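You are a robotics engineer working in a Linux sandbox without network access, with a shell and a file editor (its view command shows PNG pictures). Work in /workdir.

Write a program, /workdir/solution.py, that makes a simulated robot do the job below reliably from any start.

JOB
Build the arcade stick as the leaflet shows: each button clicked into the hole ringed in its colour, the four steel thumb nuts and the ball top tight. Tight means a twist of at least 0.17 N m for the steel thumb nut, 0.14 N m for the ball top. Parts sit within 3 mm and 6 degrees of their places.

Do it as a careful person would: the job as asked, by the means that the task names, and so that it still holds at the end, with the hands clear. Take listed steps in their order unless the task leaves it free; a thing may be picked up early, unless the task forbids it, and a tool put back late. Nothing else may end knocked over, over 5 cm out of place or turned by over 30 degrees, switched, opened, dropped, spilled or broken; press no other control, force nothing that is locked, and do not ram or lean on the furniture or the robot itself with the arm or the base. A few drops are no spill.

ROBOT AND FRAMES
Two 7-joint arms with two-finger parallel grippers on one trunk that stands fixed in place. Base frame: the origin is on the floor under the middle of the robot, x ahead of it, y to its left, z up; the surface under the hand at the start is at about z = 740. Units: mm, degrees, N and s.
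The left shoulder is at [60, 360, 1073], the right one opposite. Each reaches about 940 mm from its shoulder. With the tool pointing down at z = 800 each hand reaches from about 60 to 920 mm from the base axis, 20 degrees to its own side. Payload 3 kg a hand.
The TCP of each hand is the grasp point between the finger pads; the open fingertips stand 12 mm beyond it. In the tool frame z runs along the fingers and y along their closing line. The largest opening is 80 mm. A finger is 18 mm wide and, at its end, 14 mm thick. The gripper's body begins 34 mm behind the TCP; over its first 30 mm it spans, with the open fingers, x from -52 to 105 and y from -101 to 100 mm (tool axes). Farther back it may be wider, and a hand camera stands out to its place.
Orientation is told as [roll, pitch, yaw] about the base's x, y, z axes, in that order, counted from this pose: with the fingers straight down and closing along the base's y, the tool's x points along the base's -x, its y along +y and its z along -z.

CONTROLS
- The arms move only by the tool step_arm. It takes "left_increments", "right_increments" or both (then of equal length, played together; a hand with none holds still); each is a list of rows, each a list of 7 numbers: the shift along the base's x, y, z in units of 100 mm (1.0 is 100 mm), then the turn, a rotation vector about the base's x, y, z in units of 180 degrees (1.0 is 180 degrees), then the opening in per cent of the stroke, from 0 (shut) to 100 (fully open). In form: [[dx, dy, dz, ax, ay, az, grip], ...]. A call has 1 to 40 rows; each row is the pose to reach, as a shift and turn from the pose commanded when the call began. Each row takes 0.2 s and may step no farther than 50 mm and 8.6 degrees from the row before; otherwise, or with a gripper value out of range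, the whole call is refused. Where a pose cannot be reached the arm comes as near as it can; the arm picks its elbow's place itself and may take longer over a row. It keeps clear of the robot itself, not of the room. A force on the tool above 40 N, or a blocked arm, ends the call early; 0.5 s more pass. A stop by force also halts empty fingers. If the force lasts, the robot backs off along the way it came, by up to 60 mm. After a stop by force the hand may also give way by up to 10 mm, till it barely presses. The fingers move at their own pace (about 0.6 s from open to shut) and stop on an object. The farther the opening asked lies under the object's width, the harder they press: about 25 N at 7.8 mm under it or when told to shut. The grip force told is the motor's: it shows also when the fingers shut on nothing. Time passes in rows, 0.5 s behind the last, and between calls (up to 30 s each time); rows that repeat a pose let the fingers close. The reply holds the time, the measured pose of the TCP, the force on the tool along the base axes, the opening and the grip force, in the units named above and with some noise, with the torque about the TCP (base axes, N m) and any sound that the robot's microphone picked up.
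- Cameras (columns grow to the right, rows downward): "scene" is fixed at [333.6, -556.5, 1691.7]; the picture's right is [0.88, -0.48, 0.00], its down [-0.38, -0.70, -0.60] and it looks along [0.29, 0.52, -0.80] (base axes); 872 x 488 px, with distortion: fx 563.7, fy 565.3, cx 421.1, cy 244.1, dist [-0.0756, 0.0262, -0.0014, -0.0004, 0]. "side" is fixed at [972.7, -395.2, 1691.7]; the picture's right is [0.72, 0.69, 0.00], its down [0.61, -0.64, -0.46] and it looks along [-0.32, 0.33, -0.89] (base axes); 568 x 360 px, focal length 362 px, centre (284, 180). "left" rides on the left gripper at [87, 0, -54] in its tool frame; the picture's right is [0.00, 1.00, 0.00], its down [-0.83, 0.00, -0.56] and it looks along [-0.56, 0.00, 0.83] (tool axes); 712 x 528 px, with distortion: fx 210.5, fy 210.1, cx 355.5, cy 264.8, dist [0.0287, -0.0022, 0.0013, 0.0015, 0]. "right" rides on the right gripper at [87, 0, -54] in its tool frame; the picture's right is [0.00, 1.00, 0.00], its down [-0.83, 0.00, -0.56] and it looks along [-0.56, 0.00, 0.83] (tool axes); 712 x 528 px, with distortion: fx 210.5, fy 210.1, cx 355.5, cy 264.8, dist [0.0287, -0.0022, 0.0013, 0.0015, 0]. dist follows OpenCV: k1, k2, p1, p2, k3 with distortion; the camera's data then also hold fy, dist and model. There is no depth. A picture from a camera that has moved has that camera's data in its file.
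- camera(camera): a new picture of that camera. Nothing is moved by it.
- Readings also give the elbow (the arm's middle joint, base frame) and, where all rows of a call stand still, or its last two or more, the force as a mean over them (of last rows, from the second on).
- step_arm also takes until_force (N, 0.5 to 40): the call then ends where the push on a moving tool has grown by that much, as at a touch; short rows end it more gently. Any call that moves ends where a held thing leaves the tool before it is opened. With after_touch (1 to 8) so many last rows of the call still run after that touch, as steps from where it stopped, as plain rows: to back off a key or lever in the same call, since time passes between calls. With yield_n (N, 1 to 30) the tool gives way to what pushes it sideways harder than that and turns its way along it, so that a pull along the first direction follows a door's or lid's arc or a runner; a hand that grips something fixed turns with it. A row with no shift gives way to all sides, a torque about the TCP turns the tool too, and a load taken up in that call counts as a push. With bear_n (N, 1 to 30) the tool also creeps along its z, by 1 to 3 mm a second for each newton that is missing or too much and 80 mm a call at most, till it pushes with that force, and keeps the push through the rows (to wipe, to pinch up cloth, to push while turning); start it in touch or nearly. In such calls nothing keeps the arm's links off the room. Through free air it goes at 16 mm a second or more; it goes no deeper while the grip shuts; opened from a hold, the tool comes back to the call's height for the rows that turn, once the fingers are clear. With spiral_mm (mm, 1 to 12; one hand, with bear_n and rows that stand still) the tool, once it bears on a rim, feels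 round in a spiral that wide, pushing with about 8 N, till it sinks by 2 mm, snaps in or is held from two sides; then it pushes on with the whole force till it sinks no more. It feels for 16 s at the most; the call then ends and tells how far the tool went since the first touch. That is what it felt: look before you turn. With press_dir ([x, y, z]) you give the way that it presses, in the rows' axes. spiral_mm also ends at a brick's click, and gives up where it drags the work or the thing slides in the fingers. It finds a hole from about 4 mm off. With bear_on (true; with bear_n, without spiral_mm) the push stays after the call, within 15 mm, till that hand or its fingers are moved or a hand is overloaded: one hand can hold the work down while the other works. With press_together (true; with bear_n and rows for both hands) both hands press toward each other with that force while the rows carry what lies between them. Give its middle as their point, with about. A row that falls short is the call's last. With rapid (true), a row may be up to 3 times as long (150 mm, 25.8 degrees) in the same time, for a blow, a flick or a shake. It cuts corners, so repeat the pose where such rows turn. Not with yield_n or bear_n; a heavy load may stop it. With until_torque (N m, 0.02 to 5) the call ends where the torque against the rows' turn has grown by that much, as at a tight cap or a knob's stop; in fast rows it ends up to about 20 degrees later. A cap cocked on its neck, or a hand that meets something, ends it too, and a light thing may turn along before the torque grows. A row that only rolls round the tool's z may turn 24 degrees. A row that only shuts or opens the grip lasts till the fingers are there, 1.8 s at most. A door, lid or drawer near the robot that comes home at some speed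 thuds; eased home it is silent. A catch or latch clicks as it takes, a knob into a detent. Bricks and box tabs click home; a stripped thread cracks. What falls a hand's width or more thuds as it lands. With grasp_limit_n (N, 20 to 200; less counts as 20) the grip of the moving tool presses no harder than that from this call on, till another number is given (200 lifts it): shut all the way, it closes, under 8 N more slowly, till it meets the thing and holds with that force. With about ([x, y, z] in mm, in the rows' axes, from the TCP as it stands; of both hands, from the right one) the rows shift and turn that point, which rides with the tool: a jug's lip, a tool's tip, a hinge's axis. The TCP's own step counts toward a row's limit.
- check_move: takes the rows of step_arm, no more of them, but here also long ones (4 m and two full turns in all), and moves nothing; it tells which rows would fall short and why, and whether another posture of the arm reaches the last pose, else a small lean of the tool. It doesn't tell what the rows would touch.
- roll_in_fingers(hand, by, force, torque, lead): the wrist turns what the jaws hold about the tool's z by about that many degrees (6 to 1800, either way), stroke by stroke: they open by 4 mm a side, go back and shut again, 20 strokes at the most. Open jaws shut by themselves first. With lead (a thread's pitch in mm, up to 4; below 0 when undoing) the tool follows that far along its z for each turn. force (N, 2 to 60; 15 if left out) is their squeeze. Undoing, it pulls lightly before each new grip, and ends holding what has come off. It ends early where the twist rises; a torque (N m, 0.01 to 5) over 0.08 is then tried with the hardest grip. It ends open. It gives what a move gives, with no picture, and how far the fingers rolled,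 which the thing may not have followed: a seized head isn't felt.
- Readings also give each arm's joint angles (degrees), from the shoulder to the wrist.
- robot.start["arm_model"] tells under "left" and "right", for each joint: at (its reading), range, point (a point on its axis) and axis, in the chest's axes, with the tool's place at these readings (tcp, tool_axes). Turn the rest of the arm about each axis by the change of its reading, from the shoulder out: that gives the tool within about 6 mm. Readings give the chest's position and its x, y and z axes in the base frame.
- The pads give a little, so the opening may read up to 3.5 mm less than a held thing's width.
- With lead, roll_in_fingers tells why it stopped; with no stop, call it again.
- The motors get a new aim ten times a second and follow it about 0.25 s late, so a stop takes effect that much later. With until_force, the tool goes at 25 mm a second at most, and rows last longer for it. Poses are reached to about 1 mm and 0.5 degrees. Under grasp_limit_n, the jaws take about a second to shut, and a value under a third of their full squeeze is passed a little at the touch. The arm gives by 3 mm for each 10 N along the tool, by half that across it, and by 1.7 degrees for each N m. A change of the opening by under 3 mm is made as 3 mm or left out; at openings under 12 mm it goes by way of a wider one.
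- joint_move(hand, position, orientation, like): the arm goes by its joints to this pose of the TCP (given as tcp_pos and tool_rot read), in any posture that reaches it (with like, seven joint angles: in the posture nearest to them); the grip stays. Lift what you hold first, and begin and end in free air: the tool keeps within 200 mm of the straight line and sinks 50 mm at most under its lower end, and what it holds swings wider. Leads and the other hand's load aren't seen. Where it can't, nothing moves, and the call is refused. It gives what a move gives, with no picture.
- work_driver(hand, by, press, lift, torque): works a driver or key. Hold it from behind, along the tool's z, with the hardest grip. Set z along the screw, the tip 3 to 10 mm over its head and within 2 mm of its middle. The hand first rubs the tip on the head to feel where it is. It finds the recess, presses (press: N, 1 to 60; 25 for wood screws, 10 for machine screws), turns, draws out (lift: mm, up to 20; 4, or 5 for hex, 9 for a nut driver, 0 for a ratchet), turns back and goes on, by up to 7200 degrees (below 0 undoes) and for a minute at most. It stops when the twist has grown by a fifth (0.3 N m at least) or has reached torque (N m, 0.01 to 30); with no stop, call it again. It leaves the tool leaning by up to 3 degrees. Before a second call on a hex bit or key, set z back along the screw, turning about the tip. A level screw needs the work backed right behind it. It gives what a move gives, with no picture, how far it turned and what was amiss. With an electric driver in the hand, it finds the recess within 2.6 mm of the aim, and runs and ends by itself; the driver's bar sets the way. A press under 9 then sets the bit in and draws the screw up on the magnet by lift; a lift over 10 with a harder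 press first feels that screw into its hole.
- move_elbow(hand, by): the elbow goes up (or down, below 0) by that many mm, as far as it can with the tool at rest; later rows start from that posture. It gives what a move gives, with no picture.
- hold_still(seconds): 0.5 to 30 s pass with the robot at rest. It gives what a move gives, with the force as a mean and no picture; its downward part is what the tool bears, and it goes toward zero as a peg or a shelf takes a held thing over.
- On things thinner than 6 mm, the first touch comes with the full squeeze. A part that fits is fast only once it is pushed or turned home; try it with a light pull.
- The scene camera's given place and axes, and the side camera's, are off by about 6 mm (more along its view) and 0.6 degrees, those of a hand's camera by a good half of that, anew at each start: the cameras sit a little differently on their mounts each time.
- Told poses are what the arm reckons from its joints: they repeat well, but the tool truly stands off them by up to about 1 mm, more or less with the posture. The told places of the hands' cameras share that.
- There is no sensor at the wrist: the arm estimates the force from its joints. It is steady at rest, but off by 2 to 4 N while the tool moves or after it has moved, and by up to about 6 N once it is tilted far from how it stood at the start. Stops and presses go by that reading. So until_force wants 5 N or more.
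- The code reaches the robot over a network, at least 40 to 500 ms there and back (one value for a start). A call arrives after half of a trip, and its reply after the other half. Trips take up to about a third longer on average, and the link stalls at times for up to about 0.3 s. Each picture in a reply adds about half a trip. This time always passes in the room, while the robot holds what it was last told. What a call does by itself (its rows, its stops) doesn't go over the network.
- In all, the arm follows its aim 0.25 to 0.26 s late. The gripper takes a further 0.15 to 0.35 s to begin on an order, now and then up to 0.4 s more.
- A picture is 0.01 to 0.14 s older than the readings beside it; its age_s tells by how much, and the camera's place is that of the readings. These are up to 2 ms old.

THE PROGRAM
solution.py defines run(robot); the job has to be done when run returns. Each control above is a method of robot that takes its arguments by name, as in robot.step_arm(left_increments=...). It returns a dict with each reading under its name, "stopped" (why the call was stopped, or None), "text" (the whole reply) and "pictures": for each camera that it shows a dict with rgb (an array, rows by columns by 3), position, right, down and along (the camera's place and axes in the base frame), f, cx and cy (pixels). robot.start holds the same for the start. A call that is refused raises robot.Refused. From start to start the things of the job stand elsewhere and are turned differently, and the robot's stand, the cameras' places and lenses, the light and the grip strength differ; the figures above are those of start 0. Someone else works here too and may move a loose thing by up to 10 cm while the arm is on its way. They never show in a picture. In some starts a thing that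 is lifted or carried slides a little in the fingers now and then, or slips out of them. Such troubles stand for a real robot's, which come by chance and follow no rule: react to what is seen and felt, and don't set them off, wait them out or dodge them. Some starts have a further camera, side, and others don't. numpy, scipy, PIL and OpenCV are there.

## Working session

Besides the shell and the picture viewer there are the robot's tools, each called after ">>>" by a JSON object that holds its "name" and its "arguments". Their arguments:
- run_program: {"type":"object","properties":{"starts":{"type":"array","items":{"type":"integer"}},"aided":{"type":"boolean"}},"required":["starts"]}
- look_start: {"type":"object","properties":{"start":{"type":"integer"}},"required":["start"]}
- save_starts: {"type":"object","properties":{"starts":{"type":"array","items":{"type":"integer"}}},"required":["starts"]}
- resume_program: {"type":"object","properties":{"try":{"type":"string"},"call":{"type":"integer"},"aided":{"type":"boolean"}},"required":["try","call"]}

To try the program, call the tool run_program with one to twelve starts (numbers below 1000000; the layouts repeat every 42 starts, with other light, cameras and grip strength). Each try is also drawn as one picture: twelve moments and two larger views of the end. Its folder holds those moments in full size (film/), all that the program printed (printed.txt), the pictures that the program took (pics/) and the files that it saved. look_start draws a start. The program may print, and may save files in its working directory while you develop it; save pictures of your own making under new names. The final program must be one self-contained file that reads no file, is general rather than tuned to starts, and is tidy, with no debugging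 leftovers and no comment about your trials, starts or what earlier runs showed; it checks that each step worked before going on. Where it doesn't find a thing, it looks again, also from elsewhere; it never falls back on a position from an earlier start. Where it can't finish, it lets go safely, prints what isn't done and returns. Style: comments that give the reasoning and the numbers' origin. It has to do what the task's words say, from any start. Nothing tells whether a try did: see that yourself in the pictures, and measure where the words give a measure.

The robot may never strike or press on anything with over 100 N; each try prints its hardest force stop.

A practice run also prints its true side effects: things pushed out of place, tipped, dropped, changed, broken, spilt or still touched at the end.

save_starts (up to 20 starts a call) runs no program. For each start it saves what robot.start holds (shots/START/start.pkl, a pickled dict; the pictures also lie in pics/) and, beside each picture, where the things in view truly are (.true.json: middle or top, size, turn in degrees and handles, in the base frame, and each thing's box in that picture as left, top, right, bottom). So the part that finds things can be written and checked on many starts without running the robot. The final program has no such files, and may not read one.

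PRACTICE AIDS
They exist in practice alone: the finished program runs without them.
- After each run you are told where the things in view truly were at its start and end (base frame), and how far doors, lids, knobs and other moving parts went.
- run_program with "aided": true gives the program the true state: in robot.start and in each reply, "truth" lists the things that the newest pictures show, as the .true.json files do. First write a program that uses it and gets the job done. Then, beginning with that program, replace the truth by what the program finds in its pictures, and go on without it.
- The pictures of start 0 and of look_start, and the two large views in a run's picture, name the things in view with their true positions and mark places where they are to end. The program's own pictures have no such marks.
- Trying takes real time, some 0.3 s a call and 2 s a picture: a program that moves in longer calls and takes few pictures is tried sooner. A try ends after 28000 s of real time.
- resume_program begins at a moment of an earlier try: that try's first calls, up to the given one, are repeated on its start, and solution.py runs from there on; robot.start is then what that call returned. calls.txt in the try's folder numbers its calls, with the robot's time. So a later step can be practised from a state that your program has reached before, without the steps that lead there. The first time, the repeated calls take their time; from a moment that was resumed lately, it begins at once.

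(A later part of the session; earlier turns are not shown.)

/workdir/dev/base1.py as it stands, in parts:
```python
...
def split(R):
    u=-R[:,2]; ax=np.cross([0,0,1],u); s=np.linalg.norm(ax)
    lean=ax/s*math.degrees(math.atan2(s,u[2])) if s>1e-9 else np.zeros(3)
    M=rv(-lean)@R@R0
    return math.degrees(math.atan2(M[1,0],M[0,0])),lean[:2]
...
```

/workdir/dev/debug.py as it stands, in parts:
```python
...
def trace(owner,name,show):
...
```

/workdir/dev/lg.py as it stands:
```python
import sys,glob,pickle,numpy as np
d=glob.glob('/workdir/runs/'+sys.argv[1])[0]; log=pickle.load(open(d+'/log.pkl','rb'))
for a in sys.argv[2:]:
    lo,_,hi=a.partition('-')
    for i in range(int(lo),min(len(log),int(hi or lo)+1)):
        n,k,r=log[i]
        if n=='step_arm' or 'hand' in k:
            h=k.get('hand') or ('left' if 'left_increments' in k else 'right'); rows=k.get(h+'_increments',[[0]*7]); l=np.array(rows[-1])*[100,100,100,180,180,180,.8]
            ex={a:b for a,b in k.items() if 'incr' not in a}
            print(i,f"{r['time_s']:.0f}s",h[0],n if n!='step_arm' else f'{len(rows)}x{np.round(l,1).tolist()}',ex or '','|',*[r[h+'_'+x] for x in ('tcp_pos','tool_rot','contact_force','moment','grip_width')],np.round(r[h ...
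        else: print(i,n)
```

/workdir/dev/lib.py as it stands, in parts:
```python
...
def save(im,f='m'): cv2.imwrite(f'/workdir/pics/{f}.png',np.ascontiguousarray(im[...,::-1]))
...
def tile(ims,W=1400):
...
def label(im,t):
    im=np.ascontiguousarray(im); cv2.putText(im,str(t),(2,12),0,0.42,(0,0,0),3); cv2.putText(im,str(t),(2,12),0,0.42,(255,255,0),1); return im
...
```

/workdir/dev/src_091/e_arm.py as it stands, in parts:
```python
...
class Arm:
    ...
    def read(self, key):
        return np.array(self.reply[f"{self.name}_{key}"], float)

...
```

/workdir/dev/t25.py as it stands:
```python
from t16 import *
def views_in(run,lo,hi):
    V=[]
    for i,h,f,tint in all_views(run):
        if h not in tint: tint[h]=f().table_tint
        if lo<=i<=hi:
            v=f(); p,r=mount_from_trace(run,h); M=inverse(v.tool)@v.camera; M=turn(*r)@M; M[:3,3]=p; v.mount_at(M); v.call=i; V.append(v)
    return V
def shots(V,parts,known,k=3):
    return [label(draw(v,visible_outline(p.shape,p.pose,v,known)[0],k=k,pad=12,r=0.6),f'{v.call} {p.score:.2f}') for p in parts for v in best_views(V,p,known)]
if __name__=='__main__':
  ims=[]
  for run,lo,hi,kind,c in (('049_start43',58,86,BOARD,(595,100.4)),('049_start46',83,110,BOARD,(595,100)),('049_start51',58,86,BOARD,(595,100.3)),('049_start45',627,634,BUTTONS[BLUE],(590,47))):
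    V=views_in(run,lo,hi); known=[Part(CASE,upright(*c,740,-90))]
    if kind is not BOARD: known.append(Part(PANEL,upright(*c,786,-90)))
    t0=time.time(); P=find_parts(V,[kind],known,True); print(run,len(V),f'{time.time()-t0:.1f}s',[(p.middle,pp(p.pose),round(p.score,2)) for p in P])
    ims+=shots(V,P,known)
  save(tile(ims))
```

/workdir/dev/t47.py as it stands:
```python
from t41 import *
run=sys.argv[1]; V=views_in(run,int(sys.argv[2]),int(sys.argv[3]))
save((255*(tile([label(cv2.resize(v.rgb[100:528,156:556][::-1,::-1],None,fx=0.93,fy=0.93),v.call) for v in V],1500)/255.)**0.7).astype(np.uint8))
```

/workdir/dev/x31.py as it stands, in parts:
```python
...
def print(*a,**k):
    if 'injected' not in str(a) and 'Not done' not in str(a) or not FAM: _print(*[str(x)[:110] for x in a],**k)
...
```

```bash
cd /workdir/dev; cat t41.py | head -40; cat > t90.py <<'E'
from t41 import *
run=sys.argv[1]; p=np.array([float(x) for x in sys.argv[2].split(',')]); V=views_in(run,int(sys.argv[3]),int(sys.argv[4])); T=[]
for v in V:
    c=v.camera; q=(p-c[:3,3])@c[:3,:3]
    if q[2]<40 or np.linalg.norm(q)>330: continue
    u=356+210*q[0]/q[2]; w=265+210*q[1]/q[2]
    if not(50<u<660 and 50<w<470): continue
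    h=int(max(25,min(50,210*55/np.linalg.norm(q))))
    T.append(label(cv2.resize(v.rgb[int(w)-h:int(w)+h,int(u)-h:int(u)+h][::-1,::-1],(150,150)),v.call))
print(len(T)); T=T[::1+len(T)//70]
save((255*(tile(T,1500)/255.)**0.7).astype(np.uint8))
E
python3 t90.py 091_start55 704,120,755 0 661
```

```text
from t25 import *
def crop(v,c,r=40,k=3):
    x,y=v.project(np.array([c],float))[0].astype(int)
    im=cv2.copyMakeBorder(v.rgb,r,r,r,r,cv2.BORDER_CONSTANT)[y:y+2*r,x:x+2*r]
    return label(cv2.resize(im,None,fx=k,fy=k,interpolation=cv2.INTER_CUBIC),f'{v.call}')
if __name__=='__main__':
    ims=[]
    for lo,hi,c in ((310,321,(366,-117,757)),(340,351,(360,-115,757)),(370,382,(362,-112,757))):
        ims+=[crop(v,c,45,3) for v in views_in('059_start4002',lo,hi)]
    save(tile(ims,1100))
52
```

View /workdir/pics/m.png

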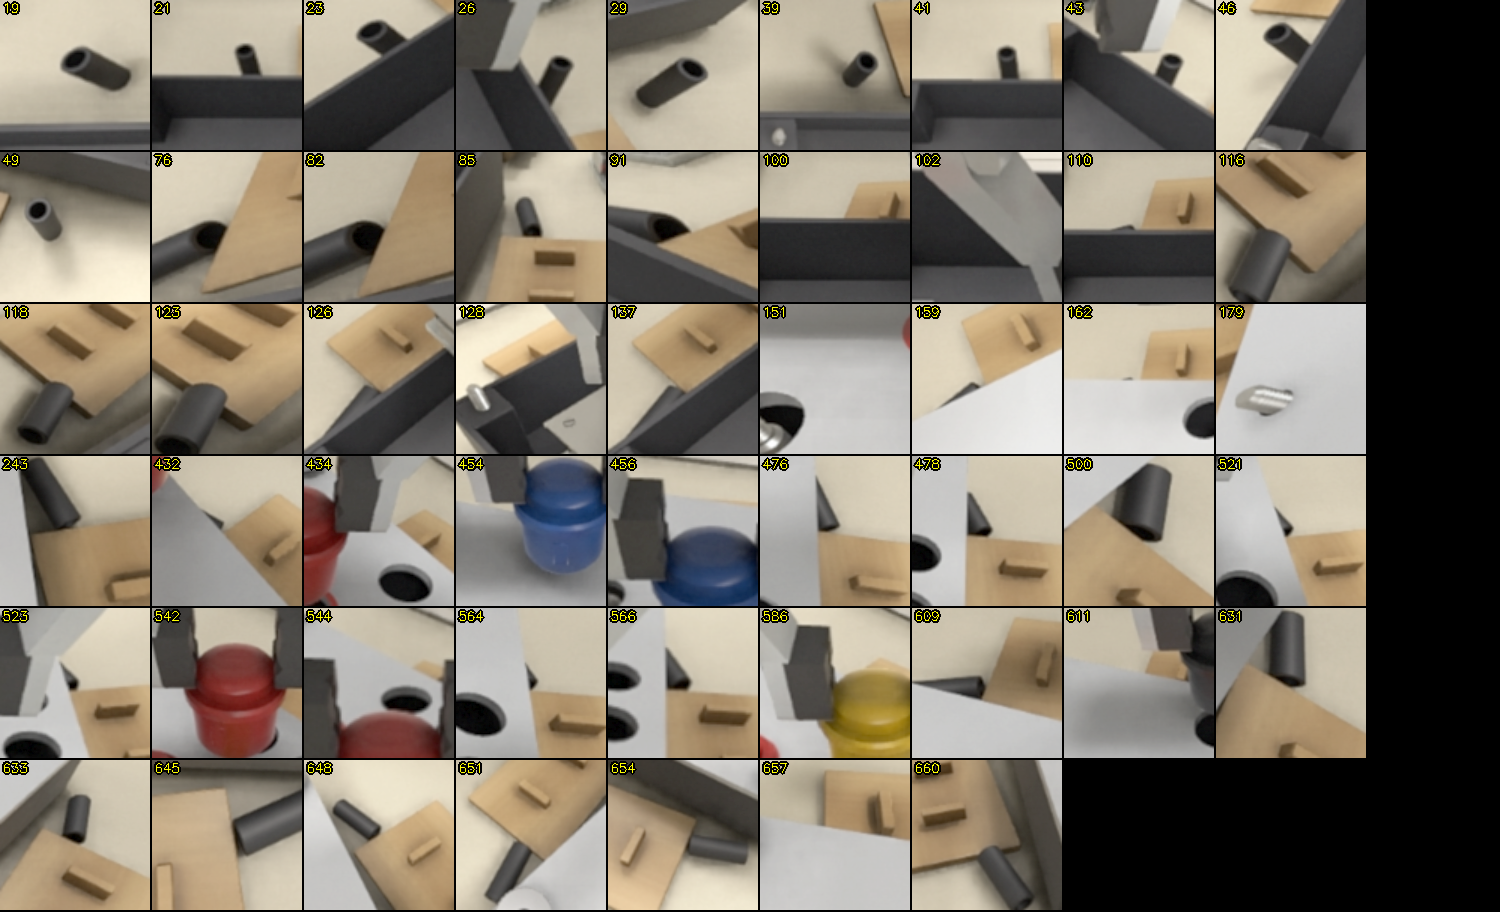

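```bash
cd /workdir/dev; python3 lg.py 091_start55 58-72 | cut -c1-260; python3 t47.py 091_start55 53 92
```

```text
58 check_move
59 124s r 4x[0.0, 0.0, 25.0, 0.0, 0.0, -0.0, 54.0]  | [725.5, -132.2, 815.9] [-2.8, 1.6, 20.3] [-2.3, -0.1, -0.4] [-0.01, -0.14, -0.02] 53.7 [-2, 51, 28, 86, -31, 52, 16] 
60 127s r 10x[12.5, 0.9, -12.7, 3.3, -0.7, -5.5, 0.0]  | [738.2, -131.8, 803.7] [-0.1, -0.1, 14.9] [0.1, -0.8, -0.2] [0.06, 0.02, -0.04] 0.0 [-2, 53, 27, 84, -28, 50, 19] 
61 132s r 25x[0.0, 0.0, -25.0, 0.0, 0.0, 0.0, 0.0] {'until_force': 6.0} | [737.9, -131.3, 781.8] [0.0, -0.1, 15.0] [-1.5, -2.6, 3.0] [0.05, -0.05, 0.01] 0.0 [-2, 56, 26, 83, -29, 48, 19]  hand): the force on the tool changed by as mu
62 134s r 4x[0.3, 0.1, -3.2, -0.0, 0.1, -0.0, 0.0] {'until_force': 6.0} | [738.7, -131.6, 779.1] [0.0, -0.1, 14.9] [-0.9, -1.6, 0.1] [0.08, -0.05, -0.02] 0.0 [-2, 56, 26, 82, -29, 48, 19] 
63 135s r 2x[0.0, 0.0, -2.5, 0.0, 0.0, 0.0, 0.0] {'until_force': 20} | [737.5, -131.8, 778.8] [0.0, 0.0, 15.0] [-1.5, -2.6, -0.4] [0.23, 0.05, 0.04] 9.9 [-2, 56, 26, 83, -29, 48, 19] hand): the force on the tool passed its limit 
64 136s r 4x[0.0, 0.0, 25.0, 0.0, 0.0, 0.0, 0.0]  | [737.8, -131.7, 803.9] [0.0, -0.1, 15.0] [-1.3, -0.8, -0.6] [0.24, -0.04, 0.13] 0.0 [-2, 53, 27, 84, -28, 50, 18] 
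65 140s r 14x[1.5, 2.8, 76.2, 0.0, 0.0, -75.0, 79.0]  | [739.7, -128.5, 879.7] [0.0, -0.1, -60.1] [0.1, -1.0, -0.5] [-0.06, 0.14, -0.05] 78.6 [6, 44, 16, 84, -14, 54, 86] 
66 camera
67 141s r 2x[0.0, 0.0, 10.0, 0.0, 0.0, -0.0, 79.0]  | [739.7, -128.8, 889.6] [0.0, 0.0, -60.1] [-0.5, -1.8, -0.4] [0.15, 0.04, -0.1] 78.6 [6, 43, 16, 84, -13, 55, 86] 
68 145s r 15x[0.0, 0.0, -10.0, 0.0, 0.0, 105.0, 79.0]  | [739.5, -128.3, 879.7] [-0.1, 0.1, 45.0] [-0.3, 0.7, -0.5] [-0.03, 0.06, 0.07] 78.6 [-6, 48, 33, 84, -29, 57, -11] 
69 camera
70 147s r 2x[0.0, 0.0, 10.0, 0.0, 0.0, -0.0, 79.0]  | [739.7, -128.8, 889.9] [0.0, 0.1, 45.0] [0.3, -0.9, -1.7] [0.14, 0.04, 0.17] 78.6 [-7, 47, 34, 83, -29, 58, -11] 
71 150s r 15x[0.0, 0.0, -10.0, 0.0, 0.0, 105.0, 79.0]  | [739.6, -128.9, 879.7] [0.0, -0.1, 149.9] [0.2, -0.6, 0.5] [0.0, 0.03, 0.03] 78.6 [-17, 55, 49, 82, -44, 63, -109] 
72 camera
```

View /workdir/pics/m.png

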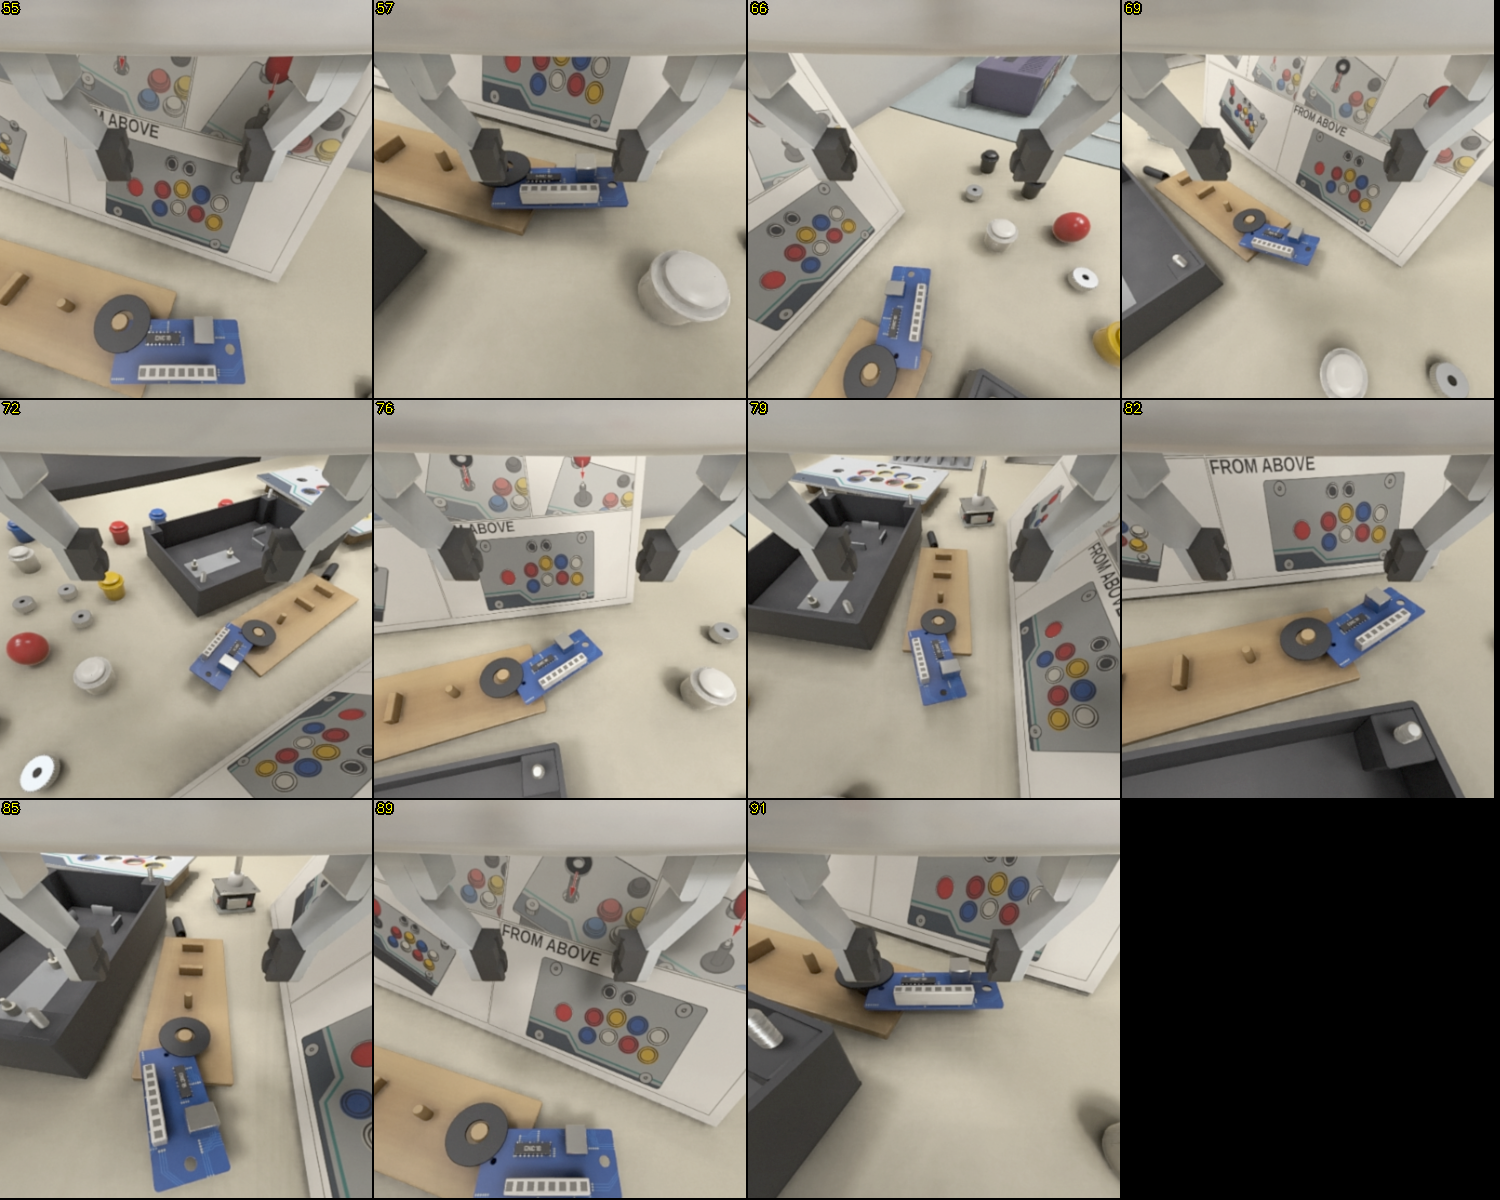

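```bash
cd /workdir/dev; awk '$1>=735 && $1<=935' ../runs/091_start172/trace.txt | cut -c1-170 | awk '!/ touch /{print;next} {n++; if(n%1==0) print}' | head -120
```

```text
736 1576s touch left 21.0 (588.6,171.5,826.8) y89.7 t14.8 F[0.4 2.3 3.7] stop 
741 1582s touch left 20.3 (588.4,172.9,826.4) y90.2 t14.3 F[-0.3  3.2  2.4] stop 
746 1588s touch left 20.5 (589.0,171.8,826.4) y89.7 t15.1 F[0.4 1.8 0.7] stop 
751 1594s touch left 20.9 (587.7,171.1,826.6) y89.7 t14.7 F[1.7 4.  0.3] stop 
756 1600s touch left 20.9 (589.1,171.2,826.6) y89.7 t14.5 F[1.2 2.9 1.5] stop 
761 1606s touch left 20.5 (588.4,172.0,826.4) y89.7 t14.4 F[1.2 3.4 1.9] stop 
766 1612s touch left 20.3 (589.3,172.9,826.4) y89.7 t14.7 F[-0.7  1.7 -0.9] stop 
771 1618s touch left 20.5 (588.0,172.8,826.6) y90.1 t14.9 F[0.6 2.3 1.7] stop 
776 1624s touch left 21.2 (587.7,170.8,826.8) y89.7 t14.6 F[1.7 1.8 0. ] stop 
781 1630s touch left 20.4 (588.5,172.9,826.5) y89.7 t14.4 F[-0.8  0.8  0.2] stop 
786 1636s touch left 21.1 (588.5,170.7,826.7) y89.7 t14.6 F[0.7 3.8 4. ] stop 
791 1641s touch left 21.2 (587.8,170.8,826.8) y90.3 t15.1 F[1.1 2.9 1.4] stop 
796 1647s touch left 20.2 (589.7,173.0,826.4) y89.8 t14.2 F[-0.4 -0.4  0.8] stop 
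801 1653s touch left 20.2 (588.1,172.9,826.3) y89.7 t14.8 F[-1.1 -1.8  0.9] stop 
806 1659s touch left 20.4 (589.7,172.1,826.3) y89.7 t14.6 F[-0.7  1.2  1.2] stop 
811 1665s touch left 21.3 (586.7,171.3,827.0) y89.6 t14.8 F[2.5 3.7 2.9] stop 
816 1671s touch left 21.7 (588.2,169.8,827.1) y89.9 t14.4 F[0.3 3.2 1.4] stop 
821 1677s touch left 20.5 (588.6,173.9,826.9) y89.9 t14.7 F[ 0.4 -0.2  1.1] stop 
826 1683s touch left 21.0 (589.7,171.0,826.7) y89.9 t14.8 F[-0.7  3.7  1.3] stop 
831 1689s touch left 21.1 (587.4,171.1,826.8) y89.9 t14.6 F[2.9 2.7 1.2] stop 
836 1695s touch left 20.3 (590.1,173.0,826.5) y89.3 t14.2 F[0.3 1.3 0.5] stop 
841 1700s touch left 20.5 (587.5,172.9,826.6) y90.2 t15.0 F[1.8 0.3 1.9] stop 
841 1700s lower TROUBLE the washer does not go in
841 1700s mount TROUBLE the washer does not go in
847 1717s touch left 7.3 (360.5,120.3,753.4) y90.1 t4.8 F[-0.5  0.4  2. ] stop 
848 1719s put_down ok
857 1735s take_stock ball t 683,-317 0.92; washer 360,120 1.00 MISSING []
857 1735s recover done
858 1735s best_grasp washer grips right cost 3.4 w36.4 at (360.5,120.1,752.4) y104.9 t0.0 to (588.4,173.2,805.4) y89.6 t0.0
861 1740s follow (360.1,119.8,740.9) y59.9 t0.0 0.85 e1.00 True
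863 1743s follow (360.0,119.8,739.8) y59.9 t0.4 0.80 e0.92 True
867 1749s touch left 2.0 (359.9,120.2,752.8) y104.9 t0.4 F[2.4 2.6 5.5]  
869 1751s pick [-1.05  0.   12.99] [ 0.13  0.36 45.06] w36.0 f22.7
872 1757s check_held [-1.1   0.   13.05] [ 0.13  0.58 45.06] w36.0
872 1757s locate (590.6,97.5,740.7) y-90.5 t0.0
872 1757s locate_shaft [-75.37  -2.69   6.  ]
874 1760s check_held [-1.14 -0.02 13.09] [ 0.24  0.5  45.06] w36.0
874 1760s locate_shaft [-75.16  -3.26   6.  ]
879 1767s touch left 24.6 (587.9,171.0,832.3) y89.7 t0.5 F[ 1.4  2.1 -0.2] stop 
884 1773s touch left 24.3 (588.0,170.9,832.0) y89.2 t0.5 F[ 1.8  1.5 -0.4] stop 
889 1779s touch left 23.8 (588.4,172.8,831.6) y89.7 t0.8 F[1.3 0.7 1.6] stop 
894 1785s touch left 23.7 (589.2,172.4,831.5) y89.7 t0.6 F[0.3 1.8 1.8] stop 
899 1790s touch left 23.9 (587.3,171.4,831.6) y89.7 t0.5 F[ 1.4 -0.4  0.6] stop 
904 1796s touch left 23.6 (588.7,170.4,831.3) y89.3 t0.8 F[0.6 2.4 0.9] stop 
909 1802s touch left 23.4 (587.8,170.6,831.1) y89.3 t0.4 F[1.9 1.1 2. ] stop 
914 1808s touch left 23.4 (589.2,172.8,831.2) y89.8 t1.0 F[2.2 2.9 1.4] stop 
919 1814s touch left 23.1 (587.8,171.8,830.9) y89.3 t0.5 F[-0.1  1.5  1.5] stop 
924 1820s touch left 23.1 (588.0,170.5,830.8) y89.8 t0.6 F[0.5 0.8 1.8] stop 
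929 1828s touch left 0.8 (588.2,172.9,808.6) y89.5 t0.5 F[1.4 1.2 1.2]  
929 1828s lower ok
933 1832s locate (590.9,97.7,740.3) y-90.6 t0.0
933 1832s mount ok
934 1832s best_grasp ball top grips right cost 1.0 w31.9 at (682.9,-317.3,759.7) y45.0 t0.0 to (588.5,172.9,839.0) y104.4 t0.0
```

```bash
cd /workdir/dev; awk '$1>=690 && $1<=735' ../runs/091_start172/trace.txt | cut -c1-170; python3 t47.py 091_start172 715 875; for d in ../runs/091_* ../runs/088_*; do python3 - $d <<'E'
import sys,re
L=open(sys.argv[1]+'/trace.txt').read().split('\n'); on=0;n=0;out=[]
for l in L:
    if 'best_grasp washer grips' in l: on=1;n=0
    if 'best_grasp sleeve grips' in l: on=2;n=0
    if on and ' pick [' in l: n=0; pk=l.split('pick')[1]
    if on and ' touch ' in l: n+=1
    if on and ' lower ' in l: out.append(('W' if on==1 else 'S')+str(n)); on=0
print(sys.argv[1][8:],out)
E
done
```

```text
691 1498s check_held [-1.22  0.08 31.72] [-0.22  0.12 75.19] w12.8
691 1498s locate (590.8,97.8,740.1) y-90.5 t0.0
691 1498s locate_shaft [-75.64  -3.23   6.  ]
693 1501s check_held [-1.22  0.08 31.59] [-0.22  0.12 75.19] w12.8
693 1501s locate_shaft [-75.69  -3.04   6.  ]
697 1511s touch left 5.0 (588.5,172.9,816.3) y104.7 t0.4 F[2.2 3.8 1.7] stop 
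697 1511s lower ok
701 1516s locate (591.0,97.9,740.2) y-90.5 t0.0
701 1516s mount ok
702 1516s best_grasp washer grips right cost 2.3 w36.4 at (743.7,-52.5,767.5) y6.9 t17.7 to (588.6,173.6,803.2) y89.5 t0.0
705 1524s follow (747.6,-51.4,759.0) y-96.9 t17.7 0.38 e0.54 True
707 1527s follow (747.1,-49.8,757.5) y-97.8 t36.8 0.53 e0.67 False
707 1527s pick False
708 1527s best_grasp washer grips right cost 6.9 w36.4 at (748.1,-54.8,767.3) y-68.6 t22.1 to (588.6,171.8,805.1) y89.5 t15.0
711 1534s follow (747.5,-50.2,757.2) y-98.0 t36.8 0.78 e0.92 True
713 1537s follow (747.6,-50.3,757.8) y-98.2 t37.9 0.74 e0.82 True
716 1542s touch left -0.4 (748.8,-55.4,767.2) y-68.7 t23.1 F[0.2 1.4 0.4]  
718 1543s pick [ 1.23  0.15 10.62] [ 4.23 14.58 30.06] w36.8 f22.6
721 1554s check_held [ 1.2   0.1  10.81] [ 3.56 14.64 29.99] w36.8
721 1554s locate (590.8,97.8,740.4) y-90.4 t0.0
721 1554s locate_shaft [-75.67  -3.43   6.  ]
723 1558s check_held [ 1.16  0.08 10.82] [ 3.48 14.4  29.99] w36.8
723 1558s locate_shaft [-75.41  -2.91   6.  ]
731 1570s touch left 21.0 (588.4,172.0,826.9) y89.6 t14.5 F[-0.3  1.8  2. ] stop 
091_start143 ['S1', 'W1']
091_start144 ['S1', 'W8']
091_start154 ['S1', 'W1']
091_start156 ['S1', 'W5']
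091_start157 ['S2', 'W1']
091_start158 ['S1', 'W1']
091_start159 ['S3', 'W3']
091_start160 ['S1', 'W1']
091_start172 ['S1', 'W23', 'W11']
091_start214 ['S1', 'W1']
091_start46 ['S1', 'W2']
091_start55 ['S1', 'W1']
088_start143 []
088_start144 []
088_start146 []
088_start147 []
088_start148 []
088_start149 []
088_start150 []
088_start151 []
088_start152 []
088_start153 []
088_start154 []
088_start155 []
```

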